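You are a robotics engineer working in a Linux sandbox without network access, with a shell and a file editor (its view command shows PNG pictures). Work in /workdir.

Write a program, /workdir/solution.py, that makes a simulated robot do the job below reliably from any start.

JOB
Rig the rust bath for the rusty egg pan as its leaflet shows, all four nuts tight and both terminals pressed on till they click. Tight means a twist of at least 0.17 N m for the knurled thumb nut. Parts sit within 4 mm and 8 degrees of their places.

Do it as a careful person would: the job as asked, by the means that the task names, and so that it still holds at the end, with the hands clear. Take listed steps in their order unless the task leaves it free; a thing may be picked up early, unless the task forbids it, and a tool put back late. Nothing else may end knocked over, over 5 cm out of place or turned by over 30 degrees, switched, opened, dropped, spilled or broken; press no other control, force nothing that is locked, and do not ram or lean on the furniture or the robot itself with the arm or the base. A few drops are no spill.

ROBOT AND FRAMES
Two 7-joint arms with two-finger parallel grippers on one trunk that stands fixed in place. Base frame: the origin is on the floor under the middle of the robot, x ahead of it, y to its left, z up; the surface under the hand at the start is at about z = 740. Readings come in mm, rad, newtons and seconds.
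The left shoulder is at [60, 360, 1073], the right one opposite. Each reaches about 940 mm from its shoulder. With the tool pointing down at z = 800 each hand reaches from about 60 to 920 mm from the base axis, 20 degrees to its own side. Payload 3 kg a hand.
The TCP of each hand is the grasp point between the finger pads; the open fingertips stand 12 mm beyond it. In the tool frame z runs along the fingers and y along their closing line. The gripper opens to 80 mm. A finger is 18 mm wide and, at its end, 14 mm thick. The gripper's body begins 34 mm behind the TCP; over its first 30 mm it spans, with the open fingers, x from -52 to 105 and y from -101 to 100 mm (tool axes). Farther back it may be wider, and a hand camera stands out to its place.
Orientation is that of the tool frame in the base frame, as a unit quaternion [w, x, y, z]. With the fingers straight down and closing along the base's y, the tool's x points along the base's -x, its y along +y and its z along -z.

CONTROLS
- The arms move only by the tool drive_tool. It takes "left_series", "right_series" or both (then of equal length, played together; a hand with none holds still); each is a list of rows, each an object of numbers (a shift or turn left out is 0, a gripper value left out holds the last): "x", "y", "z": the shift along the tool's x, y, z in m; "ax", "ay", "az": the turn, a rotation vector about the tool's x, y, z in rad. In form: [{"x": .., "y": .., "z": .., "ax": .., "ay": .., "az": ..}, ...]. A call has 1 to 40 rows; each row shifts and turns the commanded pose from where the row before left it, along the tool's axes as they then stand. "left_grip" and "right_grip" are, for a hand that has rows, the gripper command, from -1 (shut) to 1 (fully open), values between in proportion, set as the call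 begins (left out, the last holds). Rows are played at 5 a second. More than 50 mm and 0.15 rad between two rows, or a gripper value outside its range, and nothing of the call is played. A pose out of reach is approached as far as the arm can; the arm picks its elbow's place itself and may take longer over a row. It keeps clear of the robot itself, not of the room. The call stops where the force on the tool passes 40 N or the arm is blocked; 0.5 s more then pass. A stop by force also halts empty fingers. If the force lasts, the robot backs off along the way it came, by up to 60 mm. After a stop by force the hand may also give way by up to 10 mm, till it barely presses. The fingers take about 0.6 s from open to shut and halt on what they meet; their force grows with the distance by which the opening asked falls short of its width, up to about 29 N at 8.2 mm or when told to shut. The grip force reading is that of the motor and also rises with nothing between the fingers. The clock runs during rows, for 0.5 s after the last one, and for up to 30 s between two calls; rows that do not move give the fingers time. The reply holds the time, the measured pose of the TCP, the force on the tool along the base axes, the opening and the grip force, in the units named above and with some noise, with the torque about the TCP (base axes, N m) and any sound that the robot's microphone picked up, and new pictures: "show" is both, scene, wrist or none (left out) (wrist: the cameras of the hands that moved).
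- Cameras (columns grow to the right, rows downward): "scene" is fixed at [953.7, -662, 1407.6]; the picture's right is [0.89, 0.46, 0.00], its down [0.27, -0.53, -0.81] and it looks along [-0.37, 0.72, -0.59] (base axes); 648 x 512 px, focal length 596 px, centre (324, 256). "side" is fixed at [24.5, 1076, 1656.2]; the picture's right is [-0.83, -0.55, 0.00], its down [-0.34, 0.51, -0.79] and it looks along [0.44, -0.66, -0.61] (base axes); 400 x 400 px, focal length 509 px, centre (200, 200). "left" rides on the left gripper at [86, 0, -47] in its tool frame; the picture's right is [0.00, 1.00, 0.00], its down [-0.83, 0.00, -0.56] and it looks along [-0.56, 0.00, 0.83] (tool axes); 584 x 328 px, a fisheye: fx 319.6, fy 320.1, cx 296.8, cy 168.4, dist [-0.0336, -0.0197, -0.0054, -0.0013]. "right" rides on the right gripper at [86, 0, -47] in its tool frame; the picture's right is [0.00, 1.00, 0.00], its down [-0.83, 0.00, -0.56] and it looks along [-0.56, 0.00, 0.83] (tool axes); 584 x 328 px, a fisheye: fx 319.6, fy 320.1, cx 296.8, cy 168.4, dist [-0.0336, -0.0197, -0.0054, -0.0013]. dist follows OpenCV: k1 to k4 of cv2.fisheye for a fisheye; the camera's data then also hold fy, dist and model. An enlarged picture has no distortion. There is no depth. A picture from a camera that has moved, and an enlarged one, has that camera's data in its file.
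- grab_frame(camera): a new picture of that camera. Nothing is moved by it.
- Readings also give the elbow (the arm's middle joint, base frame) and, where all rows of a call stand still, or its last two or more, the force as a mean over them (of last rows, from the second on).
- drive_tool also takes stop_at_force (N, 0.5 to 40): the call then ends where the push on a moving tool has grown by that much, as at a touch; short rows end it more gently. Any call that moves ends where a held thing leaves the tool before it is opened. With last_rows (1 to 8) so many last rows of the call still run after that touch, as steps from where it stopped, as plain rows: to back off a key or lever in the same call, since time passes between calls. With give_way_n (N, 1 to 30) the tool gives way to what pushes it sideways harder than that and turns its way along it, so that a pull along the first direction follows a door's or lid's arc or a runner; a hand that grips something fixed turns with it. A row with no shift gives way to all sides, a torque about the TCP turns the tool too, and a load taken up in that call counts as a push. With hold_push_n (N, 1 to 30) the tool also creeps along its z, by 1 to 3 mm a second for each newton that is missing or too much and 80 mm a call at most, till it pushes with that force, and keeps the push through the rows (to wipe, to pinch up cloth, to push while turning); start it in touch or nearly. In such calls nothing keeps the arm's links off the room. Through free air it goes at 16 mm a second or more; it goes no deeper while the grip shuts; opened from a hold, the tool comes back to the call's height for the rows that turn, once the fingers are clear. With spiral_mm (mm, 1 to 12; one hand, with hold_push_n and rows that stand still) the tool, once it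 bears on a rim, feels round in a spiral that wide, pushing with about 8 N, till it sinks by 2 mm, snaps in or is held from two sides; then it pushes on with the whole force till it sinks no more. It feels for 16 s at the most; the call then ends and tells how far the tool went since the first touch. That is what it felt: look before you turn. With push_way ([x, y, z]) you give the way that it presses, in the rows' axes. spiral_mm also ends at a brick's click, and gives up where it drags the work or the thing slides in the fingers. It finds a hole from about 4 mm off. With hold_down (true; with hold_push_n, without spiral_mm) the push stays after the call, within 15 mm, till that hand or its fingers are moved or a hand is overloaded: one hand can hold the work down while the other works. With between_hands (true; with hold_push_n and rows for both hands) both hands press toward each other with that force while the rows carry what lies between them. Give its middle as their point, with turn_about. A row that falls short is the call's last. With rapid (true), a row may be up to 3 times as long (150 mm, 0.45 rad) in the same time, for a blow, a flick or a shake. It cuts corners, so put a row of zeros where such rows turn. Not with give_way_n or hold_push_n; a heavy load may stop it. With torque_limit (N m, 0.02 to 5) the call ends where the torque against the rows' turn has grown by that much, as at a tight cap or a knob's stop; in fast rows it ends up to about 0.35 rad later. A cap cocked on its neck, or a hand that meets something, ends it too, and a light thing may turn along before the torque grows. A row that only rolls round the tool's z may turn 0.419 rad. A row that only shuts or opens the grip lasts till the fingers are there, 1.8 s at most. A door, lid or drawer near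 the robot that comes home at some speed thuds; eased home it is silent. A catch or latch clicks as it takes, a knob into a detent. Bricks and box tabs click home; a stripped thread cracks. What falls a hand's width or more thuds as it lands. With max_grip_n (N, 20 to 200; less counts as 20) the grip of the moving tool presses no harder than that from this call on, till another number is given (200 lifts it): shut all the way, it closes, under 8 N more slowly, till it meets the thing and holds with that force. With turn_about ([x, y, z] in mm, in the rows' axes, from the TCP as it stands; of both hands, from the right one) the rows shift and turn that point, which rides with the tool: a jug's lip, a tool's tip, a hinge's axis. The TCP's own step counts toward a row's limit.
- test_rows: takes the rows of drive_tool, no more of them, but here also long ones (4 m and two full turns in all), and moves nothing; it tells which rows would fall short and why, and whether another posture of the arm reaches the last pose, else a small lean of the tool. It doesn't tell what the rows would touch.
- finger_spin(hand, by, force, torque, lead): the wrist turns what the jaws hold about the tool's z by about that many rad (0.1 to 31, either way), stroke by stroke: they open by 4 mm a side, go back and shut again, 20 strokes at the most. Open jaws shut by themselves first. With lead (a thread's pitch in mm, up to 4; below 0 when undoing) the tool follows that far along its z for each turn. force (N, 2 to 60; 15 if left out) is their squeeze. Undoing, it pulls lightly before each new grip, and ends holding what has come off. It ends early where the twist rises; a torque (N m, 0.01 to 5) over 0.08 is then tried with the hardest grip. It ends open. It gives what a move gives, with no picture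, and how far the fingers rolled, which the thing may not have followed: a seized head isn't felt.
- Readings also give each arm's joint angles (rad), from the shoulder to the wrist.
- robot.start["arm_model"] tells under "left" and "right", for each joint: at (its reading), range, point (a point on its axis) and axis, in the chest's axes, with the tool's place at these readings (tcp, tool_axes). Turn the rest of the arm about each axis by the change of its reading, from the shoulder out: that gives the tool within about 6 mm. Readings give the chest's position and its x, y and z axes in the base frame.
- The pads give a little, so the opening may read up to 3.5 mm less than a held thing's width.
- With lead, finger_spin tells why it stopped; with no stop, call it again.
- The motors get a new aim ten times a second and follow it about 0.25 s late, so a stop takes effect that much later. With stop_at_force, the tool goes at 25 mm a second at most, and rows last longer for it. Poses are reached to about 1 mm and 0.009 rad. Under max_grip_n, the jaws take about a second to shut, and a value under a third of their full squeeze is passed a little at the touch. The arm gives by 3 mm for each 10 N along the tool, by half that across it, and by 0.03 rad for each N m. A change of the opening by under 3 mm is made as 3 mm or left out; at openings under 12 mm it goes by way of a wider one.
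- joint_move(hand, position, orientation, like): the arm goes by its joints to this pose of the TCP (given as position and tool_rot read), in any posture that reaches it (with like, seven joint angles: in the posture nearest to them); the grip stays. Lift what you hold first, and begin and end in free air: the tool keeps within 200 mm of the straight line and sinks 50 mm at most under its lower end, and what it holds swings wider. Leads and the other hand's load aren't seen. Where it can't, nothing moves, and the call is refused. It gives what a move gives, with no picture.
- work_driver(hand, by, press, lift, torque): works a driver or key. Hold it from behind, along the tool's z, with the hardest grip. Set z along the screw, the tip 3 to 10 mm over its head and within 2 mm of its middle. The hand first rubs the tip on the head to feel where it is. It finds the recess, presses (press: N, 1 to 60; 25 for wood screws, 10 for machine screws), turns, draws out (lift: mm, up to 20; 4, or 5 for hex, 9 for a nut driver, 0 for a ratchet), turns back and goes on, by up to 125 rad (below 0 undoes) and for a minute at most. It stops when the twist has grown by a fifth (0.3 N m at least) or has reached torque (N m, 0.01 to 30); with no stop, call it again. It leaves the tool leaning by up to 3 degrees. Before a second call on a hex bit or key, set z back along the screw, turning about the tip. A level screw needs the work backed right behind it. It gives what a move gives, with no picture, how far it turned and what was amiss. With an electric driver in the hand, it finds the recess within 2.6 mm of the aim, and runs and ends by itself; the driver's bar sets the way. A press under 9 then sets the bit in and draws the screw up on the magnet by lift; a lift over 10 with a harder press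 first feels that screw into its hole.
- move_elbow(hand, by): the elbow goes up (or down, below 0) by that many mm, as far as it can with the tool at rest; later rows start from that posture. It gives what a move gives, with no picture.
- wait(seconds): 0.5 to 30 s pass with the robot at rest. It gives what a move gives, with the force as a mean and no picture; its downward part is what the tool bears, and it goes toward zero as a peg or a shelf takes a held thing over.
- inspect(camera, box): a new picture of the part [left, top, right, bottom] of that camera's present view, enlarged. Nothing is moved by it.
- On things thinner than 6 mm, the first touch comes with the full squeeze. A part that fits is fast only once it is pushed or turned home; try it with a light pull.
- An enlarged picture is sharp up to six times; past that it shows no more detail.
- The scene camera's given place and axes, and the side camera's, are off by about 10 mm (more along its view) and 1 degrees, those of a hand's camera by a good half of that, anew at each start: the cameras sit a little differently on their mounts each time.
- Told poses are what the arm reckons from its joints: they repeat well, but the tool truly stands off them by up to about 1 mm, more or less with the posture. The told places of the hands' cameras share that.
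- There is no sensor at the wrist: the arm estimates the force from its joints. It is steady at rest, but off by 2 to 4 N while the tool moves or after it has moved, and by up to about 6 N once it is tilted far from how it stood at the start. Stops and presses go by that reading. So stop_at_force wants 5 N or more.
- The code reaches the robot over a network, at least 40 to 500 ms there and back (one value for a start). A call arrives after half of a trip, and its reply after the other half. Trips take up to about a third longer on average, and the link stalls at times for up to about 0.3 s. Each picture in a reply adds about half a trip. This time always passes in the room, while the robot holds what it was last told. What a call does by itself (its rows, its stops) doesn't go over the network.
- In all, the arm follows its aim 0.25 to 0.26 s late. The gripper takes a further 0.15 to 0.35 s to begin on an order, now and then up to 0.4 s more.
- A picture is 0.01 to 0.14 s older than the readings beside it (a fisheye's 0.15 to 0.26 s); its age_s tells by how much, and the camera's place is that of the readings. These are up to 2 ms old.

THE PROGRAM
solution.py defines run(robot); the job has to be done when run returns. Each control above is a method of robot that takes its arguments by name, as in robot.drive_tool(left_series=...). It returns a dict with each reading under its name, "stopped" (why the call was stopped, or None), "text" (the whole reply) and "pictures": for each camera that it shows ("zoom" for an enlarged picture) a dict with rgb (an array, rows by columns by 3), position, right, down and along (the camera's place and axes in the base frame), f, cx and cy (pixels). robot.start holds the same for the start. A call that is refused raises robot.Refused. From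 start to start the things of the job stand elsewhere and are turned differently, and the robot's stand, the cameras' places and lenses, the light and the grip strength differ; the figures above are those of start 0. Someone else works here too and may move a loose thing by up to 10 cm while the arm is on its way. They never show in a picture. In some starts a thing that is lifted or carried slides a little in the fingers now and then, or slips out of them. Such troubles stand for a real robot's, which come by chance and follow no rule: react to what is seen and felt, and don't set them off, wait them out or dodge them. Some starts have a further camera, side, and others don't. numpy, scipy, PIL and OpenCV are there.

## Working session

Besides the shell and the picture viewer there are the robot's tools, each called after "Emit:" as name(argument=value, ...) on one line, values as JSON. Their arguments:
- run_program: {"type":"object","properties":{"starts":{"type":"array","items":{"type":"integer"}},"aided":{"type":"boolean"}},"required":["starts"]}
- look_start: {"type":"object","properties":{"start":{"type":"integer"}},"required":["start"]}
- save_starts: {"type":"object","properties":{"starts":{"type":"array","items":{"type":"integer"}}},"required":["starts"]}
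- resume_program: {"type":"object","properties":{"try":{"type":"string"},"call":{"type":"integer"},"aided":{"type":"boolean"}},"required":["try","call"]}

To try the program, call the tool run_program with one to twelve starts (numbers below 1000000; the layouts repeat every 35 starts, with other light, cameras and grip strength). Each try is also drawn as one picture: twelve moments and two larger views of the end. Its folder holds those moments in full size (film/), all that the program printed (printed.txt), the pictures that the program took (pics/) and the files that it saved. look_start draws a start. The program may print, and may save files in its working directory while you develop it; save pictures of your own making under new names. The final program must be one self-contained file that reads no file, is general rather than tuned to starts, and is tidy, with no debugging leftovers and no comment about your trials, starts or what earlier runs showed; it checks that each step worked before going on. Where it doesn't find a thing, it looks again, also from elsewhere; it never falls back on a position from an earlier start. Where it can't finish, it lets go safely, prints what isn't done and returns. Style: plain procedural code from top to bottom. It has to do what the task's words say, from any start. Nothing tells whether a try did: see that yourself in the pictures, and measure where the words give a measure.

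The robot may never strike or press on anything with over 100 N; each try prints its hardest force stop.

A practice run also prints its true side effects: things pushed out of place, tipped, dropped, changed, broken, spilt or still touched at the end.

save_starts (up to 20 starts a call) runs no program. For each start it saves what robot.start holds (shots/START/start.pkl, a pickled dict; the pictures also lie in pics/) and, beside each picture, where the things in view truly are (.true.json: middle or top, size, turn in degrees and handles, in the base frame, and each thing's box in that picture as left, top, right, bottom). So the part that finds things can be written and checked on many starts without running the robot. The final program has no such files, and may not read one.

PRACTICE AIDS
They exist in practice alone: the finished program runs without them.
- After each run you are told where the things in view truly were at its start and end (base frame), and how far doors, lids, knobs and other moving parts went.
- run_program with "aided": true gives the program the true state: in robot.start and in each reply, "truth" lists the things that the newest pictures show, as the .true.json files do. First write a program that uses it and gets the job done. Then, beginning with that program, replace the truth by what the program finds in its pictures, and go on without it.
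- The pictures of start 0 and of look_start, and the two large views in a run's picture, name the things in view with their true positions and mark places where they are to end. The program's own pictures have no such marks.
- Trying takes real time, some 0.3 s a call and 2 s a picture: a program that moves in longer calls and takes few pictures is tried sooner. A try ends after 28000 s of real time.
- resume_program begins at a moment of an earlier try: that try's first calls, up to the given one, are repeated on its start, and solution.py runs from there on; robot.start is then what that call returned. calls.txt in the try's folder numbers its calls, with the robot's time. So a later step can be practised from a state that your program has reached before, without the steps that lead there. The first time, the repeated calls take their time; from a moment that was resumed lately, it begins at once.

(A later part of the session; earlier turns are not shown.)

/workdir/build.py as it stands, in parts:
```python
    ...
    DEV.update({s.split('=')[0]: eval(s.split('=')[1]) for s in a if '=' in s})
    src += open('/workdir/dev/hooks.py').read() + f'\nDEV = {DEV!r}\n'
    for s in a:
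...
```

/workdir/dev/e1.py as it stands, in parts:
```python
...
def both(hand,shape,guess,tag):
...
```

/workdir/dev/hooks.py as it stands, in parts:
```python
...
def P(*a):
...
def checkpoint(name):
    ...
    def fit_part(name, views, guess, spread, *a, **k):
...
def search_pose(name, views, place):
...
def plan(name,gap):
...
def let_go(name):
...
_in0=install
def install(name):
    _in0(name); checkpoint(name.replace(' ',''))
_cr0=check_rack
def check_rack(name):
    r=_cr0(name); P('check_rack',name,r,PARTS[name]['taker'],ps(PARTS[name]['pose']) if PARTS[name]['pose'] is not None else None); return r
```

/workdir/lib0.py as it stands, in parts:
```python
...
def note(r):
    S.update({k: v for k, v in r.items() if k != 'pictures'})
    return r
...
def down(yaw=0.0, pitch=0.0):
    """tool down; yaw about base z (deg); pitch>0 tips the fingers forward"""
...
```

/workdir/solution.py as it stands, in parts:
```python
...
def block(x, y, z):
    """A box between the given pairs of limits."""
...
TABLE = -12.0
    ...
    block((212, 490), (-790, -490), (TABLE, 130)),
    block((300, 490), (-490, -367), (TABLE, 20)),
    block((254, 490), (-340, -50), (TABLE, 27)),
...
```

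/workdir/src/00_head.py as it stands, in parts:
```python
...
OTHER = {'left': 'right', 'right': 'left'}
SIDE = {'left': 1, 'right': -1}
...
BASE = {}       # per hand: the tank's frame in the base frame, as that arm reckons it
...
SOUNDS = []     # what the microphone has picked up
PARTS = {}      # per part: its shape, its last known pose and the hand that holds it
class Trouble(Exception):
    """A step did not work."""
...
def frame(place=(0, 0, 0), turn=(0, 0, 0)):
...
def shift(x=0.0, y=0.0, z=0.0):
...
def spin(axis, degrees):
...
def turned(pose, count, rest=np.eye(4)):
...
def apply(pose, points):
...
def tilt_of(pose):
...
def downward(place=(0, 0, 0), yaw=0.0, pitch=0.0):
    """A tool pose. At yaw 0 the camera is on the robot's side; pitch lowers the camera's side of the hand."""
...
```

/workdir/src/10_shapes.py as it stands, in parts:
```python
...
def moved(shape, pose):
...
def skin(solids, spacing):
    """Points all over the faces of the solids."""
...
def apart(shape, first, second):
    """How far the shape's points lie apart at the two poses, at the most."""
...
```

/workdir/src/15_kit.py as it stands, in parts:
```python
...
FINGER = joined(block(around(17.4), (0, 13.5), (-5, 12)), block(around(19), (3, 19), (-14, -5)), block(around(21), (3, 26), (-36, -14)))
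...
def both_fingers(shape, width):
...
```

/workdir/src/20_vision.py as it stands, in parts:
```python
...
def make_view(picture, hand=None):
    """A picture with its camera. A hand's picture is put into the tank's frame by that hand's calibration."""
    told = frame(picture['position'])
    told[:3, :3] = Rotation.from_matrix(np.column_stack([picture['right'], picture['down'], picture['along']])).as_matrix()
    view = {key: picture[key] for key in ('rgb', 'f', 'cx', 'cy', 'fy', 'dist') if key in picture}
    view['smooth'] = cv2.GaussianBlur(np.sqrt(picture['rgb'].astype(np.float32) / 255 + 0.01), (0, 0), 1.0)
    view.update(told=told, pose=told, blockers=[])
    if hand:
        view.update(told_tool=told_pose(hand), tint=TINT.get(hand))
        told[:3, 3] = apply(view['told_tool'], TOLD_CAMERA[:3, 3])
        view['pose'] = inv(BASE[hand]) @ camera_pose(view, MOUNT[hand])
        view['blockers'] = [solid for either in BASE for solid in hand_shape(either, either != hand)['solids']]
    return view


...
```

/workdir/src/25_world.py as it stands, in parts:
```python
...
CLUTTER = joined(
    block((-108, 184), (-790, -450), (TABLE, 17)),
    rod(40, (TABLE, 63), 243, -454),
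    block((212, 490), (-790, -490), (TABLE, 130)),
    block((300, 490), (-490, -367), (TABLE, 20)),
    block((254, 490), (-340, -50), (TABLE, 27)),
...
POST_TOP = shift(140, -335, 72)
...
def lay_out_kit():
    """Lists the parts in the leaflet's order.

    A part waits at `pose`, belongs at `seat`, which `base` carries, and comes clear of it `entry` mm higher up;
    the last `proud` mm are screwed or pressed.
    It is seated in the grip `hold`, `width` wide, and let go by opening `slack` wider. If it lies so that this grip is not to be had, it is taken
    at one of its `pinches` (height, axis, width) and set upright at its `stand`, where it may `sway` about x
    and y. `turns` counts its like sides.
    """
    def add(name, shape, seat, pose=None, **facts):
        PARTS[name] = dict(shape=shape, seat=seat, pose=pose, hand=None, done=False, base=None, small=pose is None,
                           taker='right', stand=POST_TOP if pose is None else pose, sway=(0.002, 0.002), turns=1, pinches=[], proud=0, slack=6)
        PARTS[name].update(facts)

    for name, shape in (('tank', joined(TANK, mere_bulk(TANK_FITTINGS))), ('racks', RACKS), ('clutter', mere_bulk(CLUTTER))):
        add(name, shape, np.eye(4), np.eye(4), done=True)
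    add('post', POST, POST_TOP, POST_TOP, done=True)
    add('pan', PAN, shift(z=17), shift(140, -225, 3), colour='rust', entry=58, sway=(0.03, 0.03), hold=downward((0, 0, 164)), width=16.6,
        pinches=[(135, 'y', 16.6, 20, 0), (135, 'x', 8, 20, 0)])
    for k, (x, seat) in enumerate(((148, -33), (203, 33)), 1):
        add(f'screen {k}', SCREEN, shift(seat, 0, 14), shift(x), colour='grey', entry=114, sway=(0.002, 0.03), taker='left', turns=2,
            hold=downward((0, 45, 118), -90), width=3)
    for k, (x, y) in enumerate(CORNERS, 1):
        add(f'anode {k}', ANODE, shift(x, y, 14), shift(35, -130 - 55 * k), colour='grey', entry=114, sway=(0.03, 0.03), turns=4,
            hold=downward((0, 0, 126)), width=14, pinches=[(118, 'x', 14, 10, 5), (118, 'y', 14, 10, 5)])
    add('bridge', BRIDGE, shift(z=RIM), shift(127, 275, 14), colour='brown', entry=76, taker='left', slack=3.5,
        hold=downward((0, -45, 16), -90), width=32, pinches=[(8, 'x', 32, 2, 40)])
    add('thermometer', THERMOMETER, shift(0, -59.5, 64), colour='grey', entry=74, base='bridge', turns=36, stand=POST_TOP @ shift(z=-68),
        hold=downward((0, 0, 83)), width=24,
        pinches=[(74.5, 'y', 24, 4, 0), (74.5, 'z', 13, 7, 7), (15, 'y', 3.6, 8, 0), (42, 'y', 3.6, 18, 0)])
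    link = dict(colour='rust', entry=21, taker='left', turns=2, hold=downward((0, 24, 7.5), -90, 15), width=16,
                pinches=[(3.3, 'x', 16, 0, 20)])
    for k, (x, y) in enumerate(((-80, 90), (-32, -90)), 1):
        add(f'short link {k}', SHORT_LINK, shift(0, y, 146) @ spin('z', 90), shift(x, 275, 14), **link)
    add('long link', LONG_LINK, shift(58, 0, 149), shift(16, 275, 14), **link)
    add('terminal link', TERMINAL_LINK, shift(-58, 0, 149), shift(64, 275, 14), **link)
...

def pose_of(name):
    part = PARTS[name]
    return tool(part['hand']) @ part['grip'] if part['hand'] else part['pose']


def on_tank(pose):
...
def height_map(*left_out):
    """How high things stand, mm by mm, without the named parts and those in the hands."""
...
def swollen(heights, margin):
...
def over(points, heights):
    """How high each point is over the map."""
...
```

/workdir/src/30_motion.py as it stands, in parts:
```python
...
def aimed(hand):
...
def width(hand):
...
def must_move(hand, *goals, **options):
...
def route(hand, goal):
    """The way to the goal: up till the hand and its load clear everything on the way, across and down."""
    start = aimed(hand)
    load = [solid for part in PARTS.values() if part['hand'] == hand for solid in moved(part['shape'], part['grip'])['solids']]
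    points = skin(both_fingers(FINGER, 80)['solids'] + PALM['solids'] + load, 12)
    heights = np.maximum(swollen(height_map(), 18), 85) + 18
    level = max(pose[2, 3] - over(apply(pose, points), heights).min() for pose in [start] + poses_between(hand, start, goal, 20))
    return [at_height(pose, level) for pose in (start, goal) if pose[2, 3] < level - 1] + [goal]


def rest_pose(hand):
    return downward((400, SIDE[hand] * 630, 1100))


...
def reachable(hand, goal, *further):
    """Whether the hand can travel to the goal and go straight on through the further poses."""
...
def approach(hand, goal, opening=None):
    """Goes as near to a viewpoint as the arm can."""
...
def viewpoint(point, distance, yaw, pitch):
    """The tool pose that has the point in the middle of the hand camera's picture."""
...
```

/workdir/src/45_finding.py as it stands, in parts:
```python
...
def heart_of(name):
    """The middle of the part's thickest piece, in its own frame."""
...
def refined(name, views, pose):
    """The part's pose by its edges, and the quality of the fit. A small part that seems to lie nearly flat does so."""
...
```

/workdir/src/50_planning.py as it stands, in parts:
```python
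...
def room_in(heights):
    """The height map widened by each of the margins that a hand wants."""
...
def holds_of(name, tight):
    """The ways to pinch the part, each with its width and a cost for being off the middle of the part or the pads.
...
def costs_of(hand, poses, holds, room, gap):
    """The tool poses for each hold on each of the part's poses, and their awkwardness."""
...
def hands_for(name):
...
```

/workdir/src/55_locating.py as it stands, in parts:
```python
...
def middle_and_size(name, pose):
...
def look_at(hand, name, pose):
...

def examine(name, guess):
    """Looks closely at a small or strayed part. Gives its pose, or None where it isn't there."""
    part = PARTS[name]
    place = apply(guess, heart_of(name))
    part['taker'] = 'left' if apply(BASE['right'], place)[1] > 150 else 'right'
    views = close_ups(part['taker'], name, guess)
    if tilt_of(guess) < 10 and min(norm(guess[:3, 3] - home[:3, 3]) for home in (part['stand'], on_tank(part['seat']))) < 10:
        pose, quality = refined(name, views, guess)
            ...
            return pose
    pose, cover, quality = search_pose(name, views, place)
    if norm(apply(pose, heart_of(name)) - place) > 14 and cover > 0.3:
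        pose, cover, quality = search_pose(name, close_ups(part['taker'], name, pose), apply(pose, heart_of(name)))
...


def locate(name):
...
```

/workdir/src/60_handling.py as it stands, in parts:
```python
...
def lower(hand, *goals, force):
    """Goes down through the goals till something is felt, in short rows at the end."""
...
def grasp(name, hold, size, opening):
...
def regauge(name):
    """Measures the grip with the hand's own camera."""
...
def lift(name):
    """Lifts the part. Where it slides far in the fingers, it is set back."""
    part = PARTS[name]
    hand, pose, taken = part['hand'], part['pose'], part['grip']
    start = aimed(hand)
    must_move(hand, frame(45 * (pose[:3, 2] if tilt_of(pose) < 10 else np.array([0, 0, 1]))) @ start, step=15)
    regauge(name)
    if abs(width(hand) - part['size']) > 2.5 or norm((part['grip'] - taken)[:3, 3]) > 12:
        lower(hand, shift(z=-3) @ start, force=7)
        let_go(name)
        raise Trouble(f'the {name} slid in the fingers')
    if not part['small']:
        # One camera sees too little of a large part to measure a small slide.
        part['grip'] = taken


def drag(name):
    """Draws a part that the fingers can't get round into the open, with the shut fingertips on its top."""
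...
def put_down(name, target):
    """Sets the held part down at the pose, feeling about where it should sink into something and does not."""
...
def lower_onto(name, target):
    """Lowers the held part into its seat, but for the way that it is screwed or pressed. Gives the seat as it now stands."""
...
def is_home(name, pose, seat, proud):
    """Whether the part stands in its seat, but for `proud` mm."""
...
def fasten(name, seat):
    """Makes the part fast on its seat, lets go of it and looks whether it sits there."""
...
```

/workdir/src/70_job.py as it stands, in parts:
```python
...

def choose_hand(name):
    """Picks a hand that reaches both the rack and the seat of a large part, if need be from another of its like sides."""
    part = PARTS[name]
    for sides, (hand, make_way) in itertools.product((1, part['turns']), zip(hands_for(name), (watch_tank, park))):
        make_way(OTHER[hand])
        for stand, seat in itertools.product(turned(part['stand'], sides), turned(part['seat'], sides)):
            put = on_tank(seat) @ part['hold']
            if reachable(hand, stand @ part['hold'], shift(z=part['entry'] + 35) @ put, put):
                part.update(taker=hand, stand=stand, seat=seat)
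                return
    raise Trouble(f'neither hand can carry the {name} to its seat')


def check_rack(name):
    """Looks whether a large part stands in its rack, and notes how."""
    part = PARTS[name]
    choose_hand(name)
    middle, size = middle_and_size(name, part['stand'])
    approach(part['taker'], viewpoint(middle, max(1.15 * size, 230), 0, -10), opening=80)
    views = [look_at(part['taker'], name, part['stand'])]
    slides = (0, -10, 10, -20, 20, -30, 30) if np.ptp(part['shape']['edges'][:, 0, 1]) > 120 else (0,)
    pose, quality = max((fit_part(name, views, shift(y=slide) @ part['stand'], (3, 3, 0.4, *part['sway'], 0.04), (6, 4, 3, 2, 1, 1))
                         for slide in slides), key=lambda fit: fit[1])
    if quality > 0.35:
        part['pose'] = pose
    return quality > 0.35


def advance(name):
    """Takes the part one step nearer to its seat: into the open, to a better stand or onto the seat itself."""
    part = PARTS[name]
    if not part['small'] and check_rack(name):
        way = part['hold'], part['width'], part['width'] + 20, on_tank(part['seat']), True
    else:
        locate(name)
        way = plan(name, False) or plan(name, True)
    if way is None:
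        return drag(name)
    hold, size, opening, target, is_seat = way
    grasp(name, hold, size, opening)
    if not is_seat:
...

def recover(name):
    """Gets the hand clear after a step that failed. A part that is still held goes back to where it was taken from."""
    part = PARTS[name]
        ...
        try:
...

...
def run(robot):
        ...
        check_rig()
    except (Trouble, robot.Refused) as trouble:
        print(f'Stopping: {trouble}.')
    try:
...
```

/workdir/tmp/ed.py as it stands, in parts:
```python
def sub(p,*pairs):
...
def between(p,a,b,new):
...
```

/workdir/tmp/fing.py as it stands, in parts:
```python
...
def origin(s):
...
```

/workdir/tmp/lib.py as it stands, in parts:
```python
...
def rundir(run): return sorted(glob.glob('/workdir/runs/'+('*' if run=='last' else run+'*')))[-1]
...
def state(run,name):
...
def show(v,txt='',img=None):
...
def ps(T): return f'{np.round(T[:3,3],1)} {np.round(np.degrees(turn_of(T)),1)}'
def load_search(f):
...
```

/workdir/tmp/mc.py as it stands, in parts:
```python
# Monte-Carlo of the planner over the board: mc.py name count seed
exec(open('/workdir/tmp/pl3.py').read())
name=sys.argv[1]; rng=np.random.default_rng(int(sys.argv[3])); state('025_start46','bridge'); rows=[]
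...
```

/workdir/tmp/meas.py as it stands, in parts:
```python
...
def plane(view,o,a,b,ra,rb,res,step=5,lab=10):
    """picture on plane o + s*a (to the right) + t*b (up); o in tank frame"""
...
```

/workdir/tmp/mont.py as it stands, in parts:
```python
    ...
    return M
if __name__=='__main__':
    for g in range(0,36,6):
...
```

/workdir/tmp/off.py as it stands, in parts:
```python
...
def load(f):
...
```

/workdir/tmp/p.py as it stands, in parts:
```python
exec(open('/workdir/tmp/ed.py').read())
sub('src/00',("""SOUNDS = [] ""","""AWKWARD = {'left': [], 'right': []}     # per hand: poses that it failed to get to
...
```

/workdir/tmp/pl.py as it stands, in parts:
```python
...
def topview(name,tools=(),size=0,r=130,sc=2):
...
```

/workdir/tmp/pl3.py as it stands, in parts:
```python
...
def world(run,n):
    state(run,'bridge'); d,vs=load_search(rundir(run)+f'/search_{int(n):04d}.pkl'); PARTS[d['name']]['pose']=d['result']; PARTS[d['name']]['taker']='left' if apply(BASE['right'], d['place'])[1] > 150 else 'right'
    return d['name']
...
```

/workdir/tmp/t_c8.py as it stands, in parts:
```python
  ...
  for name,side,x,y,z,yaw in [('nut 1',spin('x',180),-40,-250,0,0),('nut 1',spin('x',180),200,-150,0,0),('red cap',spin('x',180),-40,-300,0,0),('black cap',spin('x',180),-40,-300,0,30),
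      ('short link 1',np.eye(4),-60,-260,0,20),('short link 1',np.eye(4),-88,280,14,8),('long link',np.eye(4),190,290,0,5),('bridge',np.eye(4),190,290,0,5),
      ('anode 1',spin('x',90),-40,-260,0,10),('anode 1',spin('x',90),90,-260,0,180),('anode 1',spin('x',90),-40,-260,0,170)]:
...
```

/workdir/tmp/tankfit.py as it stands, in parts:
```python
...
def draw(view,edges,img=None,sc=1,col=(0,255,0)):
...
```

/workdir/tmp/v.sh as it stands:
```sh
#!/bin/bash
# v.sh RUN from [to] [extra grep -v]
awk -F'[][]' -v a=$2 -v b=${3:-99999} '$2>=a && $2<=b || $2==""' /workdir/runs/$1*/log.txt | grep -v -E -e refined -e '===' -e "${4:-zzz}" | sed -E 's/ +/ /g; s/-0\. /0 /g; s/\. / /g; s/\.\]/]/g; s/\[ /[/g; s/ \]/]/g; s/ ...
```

View /workdir/tmp/a.png

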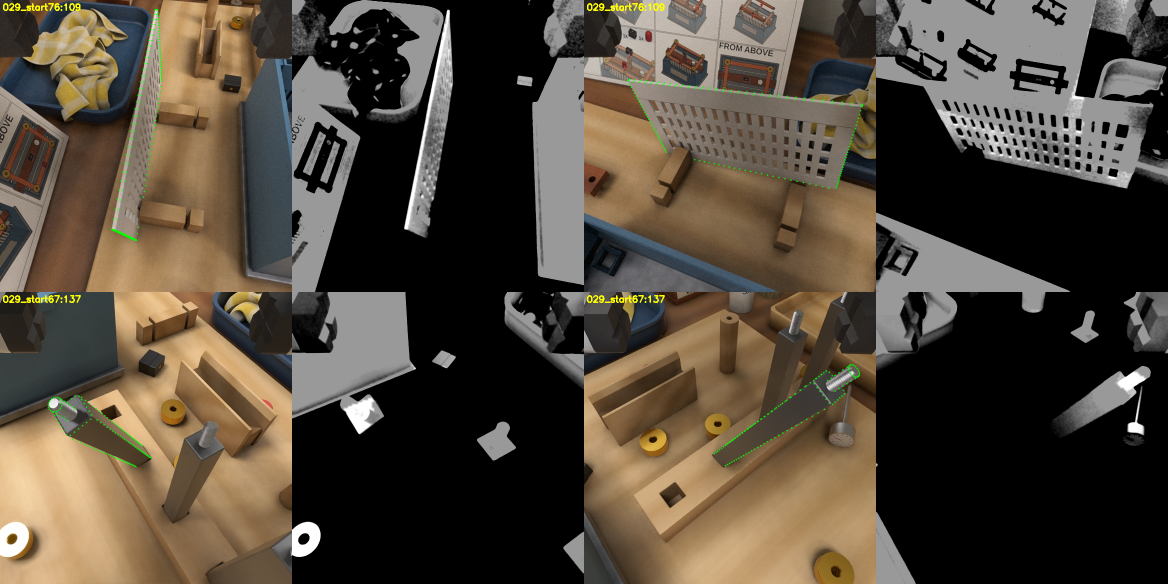

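```bash
cd /workdir && python3 tmp/tx.py 028_start30 1 66 | cut -c1-200 | awk '{k=$0; gsub(/[0-9.,]+/,"",k); if(k!=p) print; p=k}' | head -60
```

```text
1 drive_ {} [458.4, 296.7, 1043.1] [399.4, -581.0, 1099.7] 
2 drive_ {'left_grip': 1.0} [593.6, 202.1, 1034.6] [399.5, -580.5, 1099.8] 
10 drive_ {} [399.6, 580.8, 1101.0] [399.7, -580.6, 1099.9] 
11 drive_ {'right_grip': 1.0} [399.8, 580.0, 1100.7] [572.4, 126.9, 1041.7] right hand out of reach, approached as far as the arm can: row 18 (row 18: the arm is stretched; short by 38.0 mm and 0.017 
13 drive_ {'right_grip': 1.0} [399.8, 580.2, 1100.7] [520.8, 253.8, 1027.2] 
19 test_r {} None None every row is in reach
20 drive_ {'left_grip': 1.0} [455.9, 427.6, 1135.4] [584.7, 163.2, 1032.1] 
21 move_e {'hand': 'right', 'by': 300} [455.7, 427.9, 1135.3] [584.6, 163.5, 1031.8] right hand out of reach, approached as far as the arm can: row 1
22 test_r {} None None every row is in reach
24 drive_ {'right_grip': 1.0} [456.0, 427.4, 1135.2] [455.8, -17.5, 1135.4] 
25 test_r {} None None every row is in reach
27 test_r {} None None right hand would fall short: row 7, 8, 9 (row 7: the arm is stretched; short by 93.0 mm and 0.0 rad; no clear posture reaches the last pose from here)
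28 test_r {} None None right hand would fall short: row 9, 10, 11, 12 (row 9: the arm is stretched; short by 14.0 mm and 0.07 rad; no clear posture reaches the last pose from here)
32 test_r {} None None right hand would fall short: row 5, 6, 7 (row 5: the arm is stretched; short by 93.0 mm and 0.0 rad; no clear posture reaches the last pose from here)
33 test_r {} None None right hand would fall short: row 7, 8, 9, 10 (row 7: the arm is stretched; short by 14.0 mm and 0.07 rad; no clear posture reaches the last pose from here)
37 test_r {} None None right hand would fall short: row 9, 10, 11 (row 9: the arm is stretched; short by 93.0 mm and 0.0 rad; no clear posture reaches the last pose from here)
38 test_r {} None None right hand would fall short: row 17, 18, 19, 20, 21 (row 17: the arm is stretched; short by 28.0 mm and 0.401 rad; no clear posture reaches the last pose from here)
39 test_r {} None None right hand would fall short: row 12, 13, 14, 15 (row 12: the arm is stretched; short by 14.0 mm and 0.07 rad; no clear posture reaches the last pose from here)
41 test_r {} None None right hand would fall short: row 18, 19, 20, 21, 22 (row 18: the arm is stretched; short by 28.0 mm and 0.401 rad; no clear posture reaches the last pose from here)
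42 test_r {} None None right hand would fall short: row 10, 11, 12 (row 10: joint 7 at its end (1 is at the shoulder); short by 109.0 mm and 0.0 rad; no clear posture reaches the last pose from here)
43 drive_ {} [455.9, 427.5, 1135.2] [401.5, -580.6, 1100.3] 
44 test_r {} None None every row is in reach
45 test_r {} None None right hand would fall short: row 4, 5 (row 4: the arm is stretched; short by 5.0 mm and 0.0 rad; another posture of the arm reaches the last pose)
47 test_r {} None None right hand would fall short: row 11 (row 11: the arm is stretched; short by 6.0 mm and 0.035 rad; another posture of the arm reaches the last pose)
48 test_r {} None None right hand would fall short: row 7, 8, 9 (row 7: joint 7 at its end (1 is at the shoulder); short by 29.0 mm and 0.122 rad; another posture of the arm reaches the last pose)
49 test_r {} None None right hand would fall short: row 10, 11 (row 10: the arm is stretched; short by 6.0 mm and 0.017 rad; another posture of the arm reaches the last pose)
52 test_r {} None None right hand would fall short: row 14, 15 (row 14: joint 7 at its end (1 is at the shoulder); short by 22.0 mm and 0.175 rad; another posture of the arm reaches the last pose)
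53 test_r {} None None right hand would fall short: row 17 (row 17: the arm is stretched; short by 6.0 mm and 0.035 rad; another posture of the arm reaches the last pose)
54 test_r {} None None right hand would fall short: row 13, 14 (row 13: the arm is stretched; short by 6.0 mm and 0.017 rad; another posture of the arm reaches the last pose)
56 test_r {} None None right hand would fall short: row 20, 21, 22 (row 20: joint 7 at its end (1 is at the shoulder); short by 5.0 mm and 0.07 rad; another posture of the arm reaches the last pose)
57 test_r {} None None right hand would fall short: row 10, 11 (row 10: the arm is stretched; short by 6.0 mm and 0.017 rad; another posture of the arm reaches the last pose)
58 test_r {} None None right hand would fall short: row 14 (row 14: the arm is stretched; short by 5.0 mm and 0.035 rad; another posture of the arm reaches the last pose)
60 test_r {} None None right hand would fall short: row 7, 8, 9 (row 7: joint 7 at its end (1 is at the shoulder); short by 59.0 mm and 0.0 rad; another posture of the arm reaches the last pose)
61 test_r {} None None every row is in reach
65 drive_ {'right_grip': 1.0} [456.1, 428.1, 1135.0] [454.9, -17.4, 1135.4] 
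66 test_r {} None None every row is in reach
```

```bash
cd /workdir && for r in 71 77 72 74 75 73; do echo "== $r"; W=260 tmp/v.sh 029_start$r 0 9999 | grep -E -B3 -A3 "passed|blocked|40 N|does not get|not between|no longer" | cut -c1-230 | head -40; done
```

```text
== 71
[90] --- advance anode 1 t 154.4
[95] check_rack anode 1 True right [35.4 -184.7 0] [0.3 -0.3 0.3]
[98] grasp: anode 1 q=0.73 [35.9 -185.1 0] [0.2 -0.2 0.4] d=[0.5 -0.4 0] [-0.1 0 0]
[100] > stopped in row 1 (right hand): the force on the tool passed its limit at 40 N (the readings are from after the stop); the commanded pose is now the measured one
[102] regauge: anode 1 q=0.93 [34.5 -185.9 43.3] [0 0 0.3] d=[-0.1 0.1 1.3] [0 0.5 0]
[105] gauge: anode 1 q=0.69 [57.1 91.1 142.3] [-0.3 0.2 0.3] d=[-0.2 0.1 1.1] [-0.1 0.5 0] [0 0 0.2] [0 0 0.1] [0.5 0.2 0] [0 0 0]
[110] gauge: anode 1 q=0.81 [58.9 90.1 13.5] [-0.2 -0.5 -0.1] d=[0.9 0.1 -0.6] [0 -0.5 0] [-0.1 0.7 0.3] [0 0 -0] [0.2 0.2 -0.2] [0 0 -0]
== 77
[114] --- advance anode 2 t 180.9
[117] check_rack anode 2 True right [35.7 -239.7 0] [0 -0.1 0.4]
[120] grasp: anode 2 q=0.61 [35.4 -239.3 -0.1] [0 -0.3 0.3] d=[-0.3 0.4 0] [0 -0.2 0]
[122] > stopped in row 1 (right hand): the force on the tool passed its limit at 40 N (the readings are from after the stop); the commanded pose is now the measured one
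[124] regauge: anode 2 q=0.98 [36.1 -239.3 43.9] [-0.3 -0.1 0.6] d=[-1.5 0.1 1] [0 0.1 0]
[127] gauge: anode 2 q=0.77 [-57.1 89.8 143.3] [-0.1 0 -0.1] d=[-0.5 0.1 -0.2] [0 -0.1 0] [0.4 -0.2 0.1] [0 0 0] [0.1 0 -0.3] [0 0 0]
[132] gauge: anode 2 q=0.93 [-57.6 89.4 13.6] [-0.2 -0.2 -0.1] d=[-0.2 0.1 0.7] [0 -0.2 0] [0.1 -0.2 0.1] [0 0 0] [0.1 0.1 -0.2] [0 0 0]
--
[565] PLAN nut 1 right size 25.6 [136 -343 85] pick [101 -361.7 15.2] [179.6 11.4 0] lean 0 90 12.8s
[568] grasp: nut 1 q=0.69 [100.4 -362.2 14.7] [179.6 11.4 0] d=[-0.6 -0.4 0] [0 0 -0]
[572] regauge: nut 1 q=0.57 [101 -362 59.3] [179.5 11.1 -0.4] d=[1.1 0.1 0.2] [0 -0.3 0]
[574] TROUBLE the right arm does not get to where it is wanted
[580] regauge: nut 1 q=0.51 [101 -363.3 23.3] [179.4 11.4 -0.2] d=[0.2 0 -0.1] [0 -0.1 0]
[583] let go nut 1 [100.7 -362.1 14.6] [179.5 11.4 0.5] lean 1 w 25.1 F [0.9, -0.2, 1.7]
[585] --- advance nut 1 t 977.6
== 72
[612] NO PLAN nut 3 False
[612] NO PLAN nut 3 True
[613] DRAG nut 3 [-5.8 -217.6 27.6] [-127.3 127.3 0] lean 0 [-24.25 -14 0]
[617] TROUBLE the nut 3 is no longer where it was
[619] --- advance nut 3 t 1554.0
[626] search: nut 3 cover=0.00 q=0.06 heart=[1.9 -217.2 11.4] axis=[0 -0.38 0.92] from=[1 -218 10]
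[656] sightings nut 3 [-49 -148 5] [142 -389 9] [-64 -202 12]
== 74
[508] search: nut 2 cover=0.94 q=0.89 heart=[187 -226.3 10.7] axis=[0 0 1] from=[187 -228 5]
[510] PLAN nut 2 right size 25.5 seat pick [187 -226.3 16.7] [-4.8 -179.9 0] lean 0 0 0.3s
[513] grasp: nut 2 q=0.00 [187 -226.3 1.2] [0 0 -3.1] d=[0 0 0] [0 0 -0]
[516] TROUBLE the nut 2 is not between the fingers
[518] --- advance nut 2 t 981.7
[524] search: nut 2 cover=0.00 q=0.12 heart=[170.5 -223.8 12] axis=[0.84 -0.54 0] from=[187 -226 11]
[552] sightings nut 2 [223 -142 9] [79 -156 5] [-54 -418 5] [-82 385 11] [-31 382 9]
== 75
== 73
```

```bash
cd /workdir && cp -r src tmp/src_c10a && cat tmp/ed.py && cat > tmp/e10a.py <<'E'
exec(open('/workdir/tmp/ed.py').read())
sub('src/30',
("""    load = [solid for part in PARTS.values() if part['hand'] == hand for solid in moved(part['shape'], part['grip'])['solids']]
""","""    load = [solid for part in PARTS.values() if part['hand'] == hand for sway in (-10, 10)
            for solid in moved(part['shape'], spin('y', sway) @ part['grip'])['solids']]
"""),
('''"""The way to the goal: up till the hand and its load clear everything on the way, across and down."""''',
 '''"""The way to the goal: up till the hand and its load, even if that swings, clear everything on the way, across and down."""'''),
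("""    return downward((400, SIDE[hand] * 630, 1100))
""","""    \"\"\"In the base frame: out at the hand's own side, but not past the end of the table.\"\"\"
    return downward((400, np.clip(SIDE[hand] * 630, *(BASE[hand][1, 3] + np.array([-730, 730]))), 1100))
"""))
sub('src/60',
('''    """Lifts the part. Where it slides far in the fingers, it is set back."""
    part = PARTS[name]
    hand, pose, taken = part['hand'], part['pose'], part['grip']
    start = aimed(hand)
    must_move(hand, frame(45 * (pose[:3, 2] if tilt_of(pose) < 10 else np.array([0, 0, 1]))) @ start, step=15)
    regauge(name)
    if abs(width(hand) - part['size']) > 2.5 or norm((part['grip'] - taken)[:3, 3]) > 12:
        lower(hand, shift(z=-3) @ start, force=7)
        let_go(name)
        raise Trouble(f'the {name} slid in the fingers')
    if not part['small']:
        # One camera sees too little of a large part to measure a small slide.
        part['grip'] = taken
''','''    """Lifts the part, out of a rack the way it leans. Where it slides far in the fingers, it is set back."""
    part = PARTS[name]
    hand, pose, taken = part['hand'], part['pose'], part['grip']
    start = aimed(hand)
    up = pose[:3, 2] if tilt_of(pose) < (40 if is_racked(name) else 10) else np.array([0, 0, 1])
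    must_move(hand, frame(45 * up) @ start, step=15)
    # One camera sees too little of a large part; its grip is measured over the tank, with both.
    if part['small']:
        regauge(name)
    if abs(width(hand) - part['size']) > 2.5 or norm((part['grip'] @ inv(taken))[:3, 3]) > 12:
        lower(hand, shift(z=-3) @ start, force=7)
        let_go(name)
        raise Trouble(f'the {name} slid in the fingers')
'''))
sub('src/25',
('''def pose_of(name):''','''def is_racked(name):
    """Whether the part waits upright in a rack."""
    return max(PARTS[name]['sway']) > 0.01


def pose_of(name):'''),
('''    It is seated in the grip `hold`, `width` wide, and let go by opening `slack` wider. If it lies so that this grip is not to be had, it is taken
    at one of its `pinches` (height, axis, width) and set upright at its `stand`, where it may `sway` about x
    and y. `turns` counts its like sides.
''','''XX'''),
('''    the last `proud` mm are screwed or pressed.
XX''','''    the last `proud` mm are screwed or pressed. It is seated in the grip `hold`, `width` wide, and let go by
    opening `slack` wider. If it lies so that this grip is not to be had, it is taken at one of its `pinches`
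    (height, axis, width, leeway along and across) and set upright at its `stand`, where it may `sway` about
    x and y. `turns` counts its like sides.
'''),
('''                           taker='right', stand=POST_TOP if pose is None else pose, sway=(0.002, 0.002), turns=1, pinches=[], proud=0, slack=6)''',
 '''                           taker='right', stand=POST_TOP if pose is None else pose, sway=(0.002, 0.002), turns=1,
                           proud=0, slack=6)'''),
('''hold=downward((0, 45, 118), -90), width=3)''','''hold=downward((0, 45, 118), -90), width=3, pinches=[(114, 'x', 3, 4, 80)])'''))
sub('src/55',
('''def examine(name, guess):''','''def leaning_fit(name, views):
    """The best fit of the part as it may lean in or on its rack, and the quality of that fit."""
    mouth, fits = frame(PARTS[name]['stand'][:3, 3] + [0, 0, 28]), []
    for lean, way in itertools.product((8, 17, 26, 35), range(0, 360, 20)):
        seed = mouth @ spin('z', way) @ spin('x', lean) @ spin('z', -way) @ inv(mouth) @ shift(z=20) @ PARTS[name]['stand']
        pose, _ = fit_part(name, views, seed, (8, 8, 8, 0.15, 0.15, 0.1), (14, 10, 7, 5, 4, 3, 2), frame(apply(seed, heart_of(name))))
        fits.append(refined(name, views, pose))
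    return max(fits, key=lambda fit: fit[1])


def examine(name, guess):'''),
('''    pose, cover, quality = search_pose(name, views, place)
    if norm''','''    if is_racked(name) and norm(place - apply(part['stand'], heart_of(name))) < 50:
        pose, quality = leaning_fit(name, views)
        if quality > 0.6:
            return pose
    pose, cover, quality = search_pose(name, views, place)
    if norm'''))
between('src/70','def choose_hand','def recover','''def choose_hand(name):
    """Picks a hand that reaches both the stand and the seat of a large part. Gives False where neither does."""
    part = PARTS[name]
    put = on_tank(part['seat']) @ part['hold']
    for hand, make_way in zip(hands_for(name), (watch_tank, park)):
        make_way(OTHER[hand])
        if reachable(hand, part['stand'] @ part['hold'], shift(z=part['entry'] + 35) @ put, put):
            part['taker'] = hand
            return True
    return False


def check_stand(name):
    """Looks whether a large part is at its stand, and notes how it stands."""
    part = PARTS[name]
    middle, size = middle_and_size(name, part['stand'])
    approach(part['taker'], viewpoint(middle, max(1.15 * size, 230), 0, -10), opening=80)
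    views = [look_at(part['taker'], name, part['stand'])]
    slides = (0, -10, 10, -20, 20, -30, 30) if np.ptp(part['shape']['edges'][:, 0, 1]) > 120 else (0,)
    pose, quality = max((fit_part(name, views, shift(y=slide) @ part['stand'], (3, 3, 0.4, *part['sway'], 0.04), (6, 4, 3, 2, 1, 1))
                         for slide in slides), key=lambda fit: fit[1])
    if quality > 0.35:
        part['pose'] = pose
    return quality > 0.35


def plain_way(name):
    """How a large part goes straight from its stand to its seat, if it can; told as by plan()."""
    part = PARTS[name]
    if not choose_hand(name):
        if 'link' in name:
            part['stand'] = PARTS['bridge']['stand']
        return None
    if not check_stand(name):
        return None
    opening, heights = part['width'] + 20, swollen(height_map(name), 3)
    fingers = skin(both_fingers(FINGER, opening)['solids'], 4)
    for slide in (0, -4, -8, -12, -18, -24, 4, 8) if 'link' in name else (0,):
        hold = shift(y=slide) @ part['hold']
        if over(apply(part['pose'] @ hold, fingers), heights).min() > 0:
            return hold, part['width'], opening, on_tank(part['seat']), True
    return None


def advance(name):
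    """Takes the part one step nearer to its seat: into the open, to a better stand or onto the seat itself."""
    part = PARTS[name]
    way = None if part['small'] else plain_way(name)
    if way is None:
        locate(name)
        way = plan(name, False) or plan(name, True)
    if way is None:
        return drag(name)
    hold, size, opening, target, is_seat = way
    grasp(name, hold, size, opening)
    if not is_seat:
        lift(name)
        return put_down(name, target)
    seats = turned(on_tank(part['seat']), part['turns'])
    seat = min(seats, key=lambda seat: apart(part['shape'], seat, part['pose']))
    if not is_home(name, part['pose'], seat, part['proud'] + 1):
        SOUNDS.clear()
        lift(name)
        seat = lower_onto(name, target)
    fasten(name, seat)


''')
sub('src/70',
("""    except (Trouble, robot.Refused) as trouble:
        print(f'Stopping""","""    except Exception as trouble:
        print(f'Stopping"""))
sub('dev/hooks',("""_cr0=check_rack
def check_rack(name):""","""_cr0=check_stand
def check_stand(name):"""))
E
python3 tmp/e10a.py; cat dev/tail.py; grep -n "def advance" -B2 -A3 src/70_job.py | head; grep -c "" src/70_job.py
```

```text
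def sub(p,*pairs):
    import glob
    p=glob.glob('/workdir/'+p+'*')[0]
    s=open(p).read()
    for a,b in pairs:
        assert a in s,(p,a)
        s=s.replace(a,b)
    open(p,'w').write(s)
def between(p,a,b,new):
    import glob
    p=glob.glob('/workdir/'+p+'*')[0]
    s=open(p).read(); i=s.index(a); j=s.index(b,i+1) if b else len(s)
    open(p,'w').write(s[:i]+new+s[j:])


_run0 = run
def run(robot):
    t0 = _time.process_time()
    try:
        _run0(robot)
    except Exception:
        P(_tb.format_exc()); print(_tb.format_exc()[-300:])
    finally:
        P('end; cpu', round(_time.process_time() - t0, 1), 't', NOW.get('time_s'))
        _pk.dump(_LOG, open('log.pkl', 'wb'))
45-
46-
47:def advance(name):
48-    """Takes the part one step nearer to its seat: into the open, to a better stand or onto the seat itself."""
49-    part = PARTS[name]
50-    way = None if part['small'] else plain_way(name)
140
```

```bash
cd /workdir && python3 - <<'E'
exec(open('/workdir/tmp/ed.py').read())
sub('src/70',("""    except (Trouble, robot.Refused) as trouble:
        print(f'The hands""","""    except Exception as trouble:
        print(f'The hands"""))
sub('dev/hooks',("""    _in0(name); checkpoint(name.replace(' ',''))""","""    try: _in0(name)
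    except Exception: P(_tb.format_exc()[-900:]); raise
    checkpoint(name.replace(' ',''))"""))
E
cat > tmp/t10b.py <<'E'
exec(open('/workdir/tmp/pl3.py').read())
def rep(name):
    for tight in (False,True):
        t=time.process_time(); w=plan(name,tight); part=PARTS[name]
        if w: print(name,part['taker'],'size',w[1],'seat' if w[4] else np.round(w[3][:3,3]),'pick',ps(part['pose']@w[0]),'lean',round(180-tilt_of(part['pose']@w[0])),round(180-tilt_of(w[3]@w[0])),f'{time.process_time()-t:.1f}s'); return
        print('no plan',name,tight,f'{time.process_time()-t:.1f}s')
def w2(run,n,st):
    state(run,st); d,vs=load_search(rundir(run)+f'/search_{int(n):04d}.pkl'); PARTS[d['name']]['pose']=d['result']; return d['name'],vs
if __name__=='__main__':
    name,vs=w2('029_start76',109,'pan'); PARTS[name]['pose']=leaning_fit(name,vs)[0]; print(len(holds_of(name,False))); rep(name)
    name,vs=w2('029_start67',137,'pan'); PARTS[name]['pose']=leaning_fit(name,vs)[0]; rep(name)
    name,vs=w2('029_start69',568,'pan'); rep(name)
    lay_out_kit(); st=state('029_start124','thermometer')
    for n,p in st['PARTS'].items(): PARTS[n].update({k:p[k] for k in ('pose','done')})
    name='short link 1'; PARTS[name]['stand']=PARTS['bridge']['stand']
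    for k in range(3): PARTS[name]['taker']='left'; rep(name)
    # finger check at the nominal stands
    lay_out_kit()
    for name,part in PARTS.items():
        if not part['small'] and not part['done']:
            print(name, over(apply(part['pose']@part['hold'], skin(both_fingers(FINGER, part['width']+20)['solids'],4)), swollen(height_map(name),3)).min()); part['pose']=part['seat']
E
python3 tmp/t10b.py
```

```text
36
screen 2 left size 3 seat pick [211.8  60.  126.4] [122.6 124.3 -14.7] lean 11 0 0.1s
anode 2 right size 14 seat pick [ -11.5 -259.   140.1] [ -3.4 156.7  11.8] lean 24 0 0.1s
no plan nut 3 False 8.3s
no plan nut 3 True 11.1s
short link 1 left size 16 seat pick [-80.  299.   21.5] [119.3 119.3 -15.7] lean 15 15 0.1s
short link 1 left size 16 seat pick [-80.  299.   21.5] [119.3 119.3 -15.7] lean 15 15 0.1s
short link 1 left size 16 seat pick [-80.  299.   21.5] [119.3 119.3 -15.7] lean 15 15 0.1s
pan 105.0
screen 1 106.0
screen 2 106.0
anode 1 84.0
anode 2 84.0
anode 3 84.0
anode 4 84.0
bridge 4.0
short link 1 6.870848202971391
short link 2 6.870848202971391
long link 6.870848202971391
terminal link 7.657164392139249
```

```bash
cd /workdir && cat > tmp/t10c.py <<'E'
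exec(open('/workdir/tmp/t10b.py').read().replace("__name__=='__main__'","0"))
name,vs=w2('029_start69',568,'pan')
room=room_in(height_map(name)); part=PARTS[name]; twins=turned(part['pose'],36)
for hand in ('right','left'):
  for holds,tag in (([(part['hold'],part['width'],0)],'std'),(holds_of(name,False),'pinch')):
    print(hand,tag,[np.round(costs_of(hand,twins,holds,r,g)[1].min(),2) for r,g in ((None,9),(room,9),(room,6))])
ims=[topview(name)]
for v in vs: ims.append(show(v,'',draw(v,CLUTTER,np.eye(4))))
out(ims,3,0.8)
E
python3 tmp/t10c.py
```

```text
right std [np.float64(0.06), np.float64(inf), np.float64(inf)]
right pinch [np.float64(0.06), np.float64(inf), np.float64(inf)]
left std [np.float64(inf), np.float64(inf), np.float64(inf)]
left pinch [np.float64(inf), np.float64(inf), np.float64(inf)]
```

View /workdir/tmp/a.png

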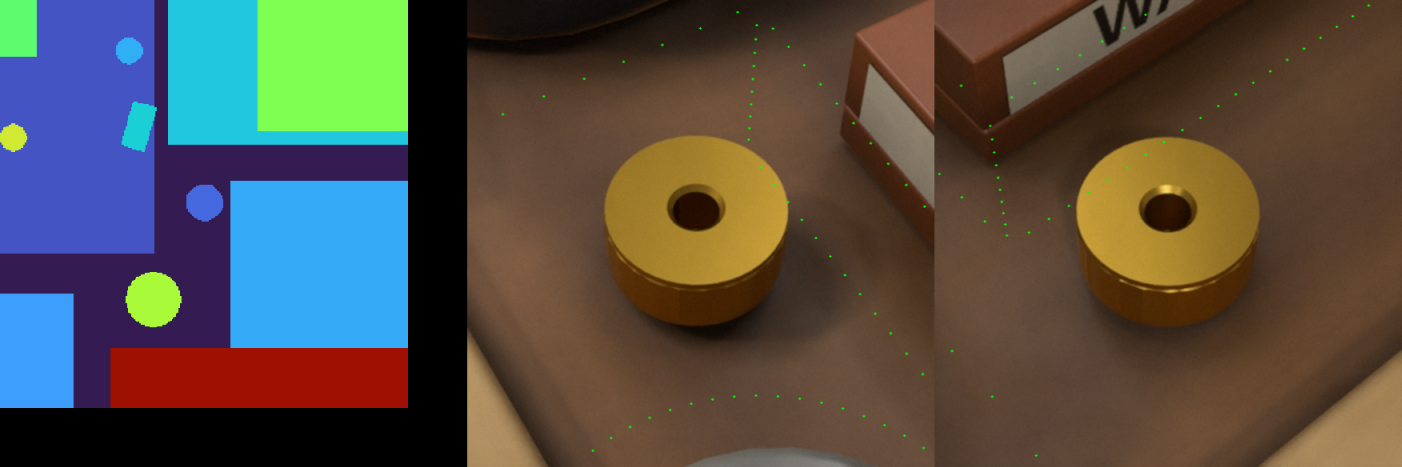

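```bash
cd /workdir && cat > tmp/t10c.py <<'E'
exec(open('/workdir/tmp/t10b.py').read().replace("__name__=='__main__'","0"))
name,vs=w2('029_start69',568,'pan')
part=PARTS[name]; twins=turned(part['pose'],36); sol=list(PARTS['clutter']['shape']['solids']); holds=holds_of(name,False)
for k in range(6):
    PARTS['clutter']['shape']=dict(PARTS['clutter']['shape'],solids=sol[:k]+sol[k+1:]); room=room_in(height_map(name))
    print(k,[np.round(costs_of('right',twins,h,room,6)[1].min(),2) for h in ([(part['hold'],part['width'],0)],holds)])
# how the clutter sits in several layouts
ims=[]
for s in (0,1,3,8,10,19,24,30):
    st=pickle.load(open(f'/workdir/shots/{s}/start.pkl','rb')); v=make_view(st['pictures']['right']); o=origin(s)
    v=dict(v,pose=inv(frame(o))@v['pose']); lay_out_kit(); v['blockers']=[]
    img=plane(v,(0,0,20),(1,0,0),(0,1,0),(170,420),(-560,-280),0.8,step=50,lab=50); cv2.putText(img,str(s),(5,30),0,0.7,(0,0,255),2); ims.append(img)
out(ims,4,1)
E
python3 tmp/t10c.py
```

```text
0 [np.float64(inf), np.float64(inf)]
1 [np.float64(inf), np.float64(inf)]
2 [np.float64(inf), np.float64(inf)]
3 [np.float64(1.78), np.float64(0.75)]
4 [np.float64(inf), np.float64(inf)]
5 [np.float64(inf), np.float64(inf)]
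```

View /workdir/tmp/a.png

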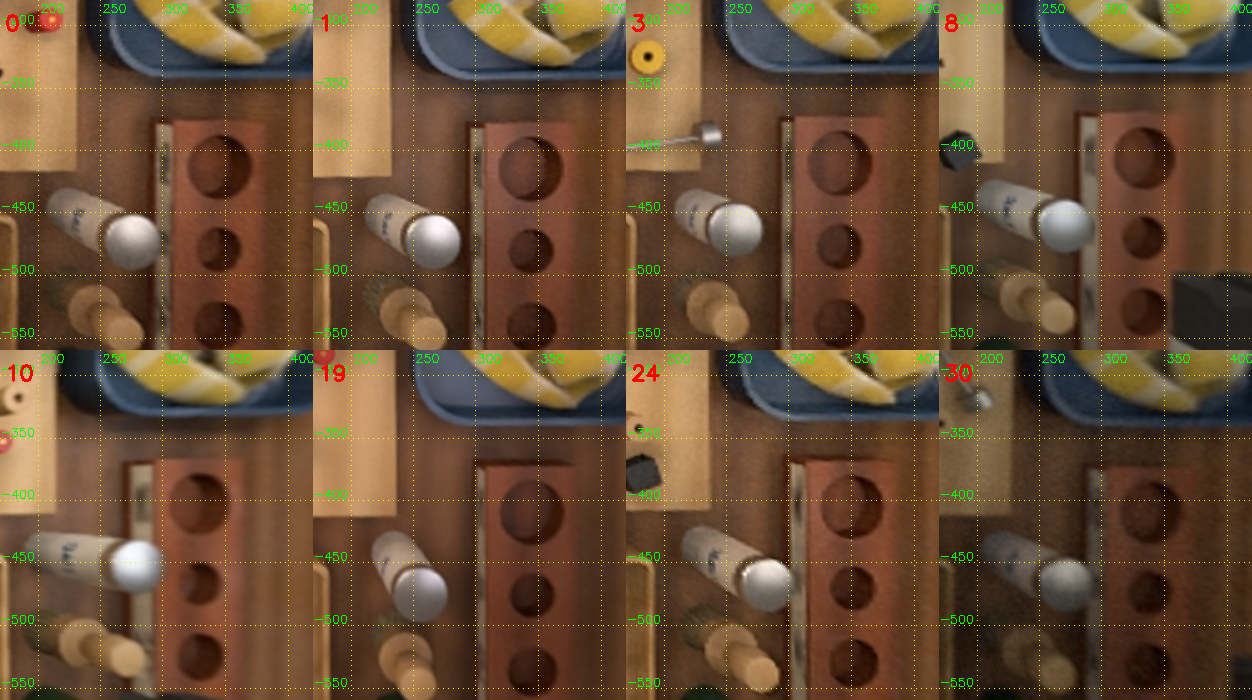

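```bash
cd /workdir && cat > tmp/t10c.py <<'E'
exec(open('/workdir/tmp/t10b.py').read().replace("__name__=='__main__'","0"))
name,vs=w2('029_start69',568,'pan')
out([plane(v,(0,0,z),(1,0,0),(0,1,0),(240,340),(-440,-320),0.3,step=10,lab=10) for v in vs for z in (-12,20)],4,1)
E
python3 tmp/t10c.py
```

```text
(no output)
```

View /workdir/tmp/a.png

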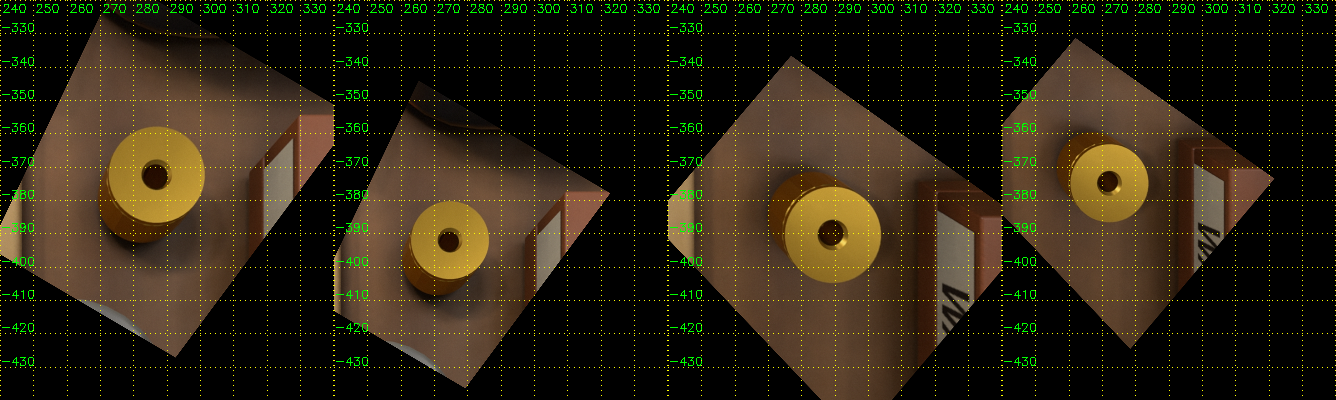

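```bash
cd /workdir && python3 - <<'E'
exec(open('/workdir/tmp/ed.py').read())
sub('src/25',("block((300, 490), (-490, -367), (TABLE, 20))","block((311, 490), (-490, -371), (TABLE, 18))"))
E
python3 tmp/t10b.py 2>&1 | sed -n 4p; python3 -m pyflakes --version 2>/dev/null; ./build.py dev ovq=0.3 ovs=0 && python3 -c "
import ast;ast.parse(open('/workdir/solution.py').read())"
for s in 100 103 54 78 79 80 81 83 84 86 87 88; do echo -n "$s:$((s%35)) "; done
```

```text
no plan nut 3 False 5.9s
100:30 103:33 54:19 78:8 79:9 80:10 81:11 83:13 84:14 86:16 87:17 88:18 
```

```bash
cd /workdir && python3 tmp/t10b.py 2>&1 | sed -n 4,6p
```

```text
no plan nut 3 False 5.8s
no plan nut 3 True 8.2s
short link 1 left size 16 seat pick [-80.  299.   21.5] [119.3 119.3 -15.7] lean 15 15 0.1s
```

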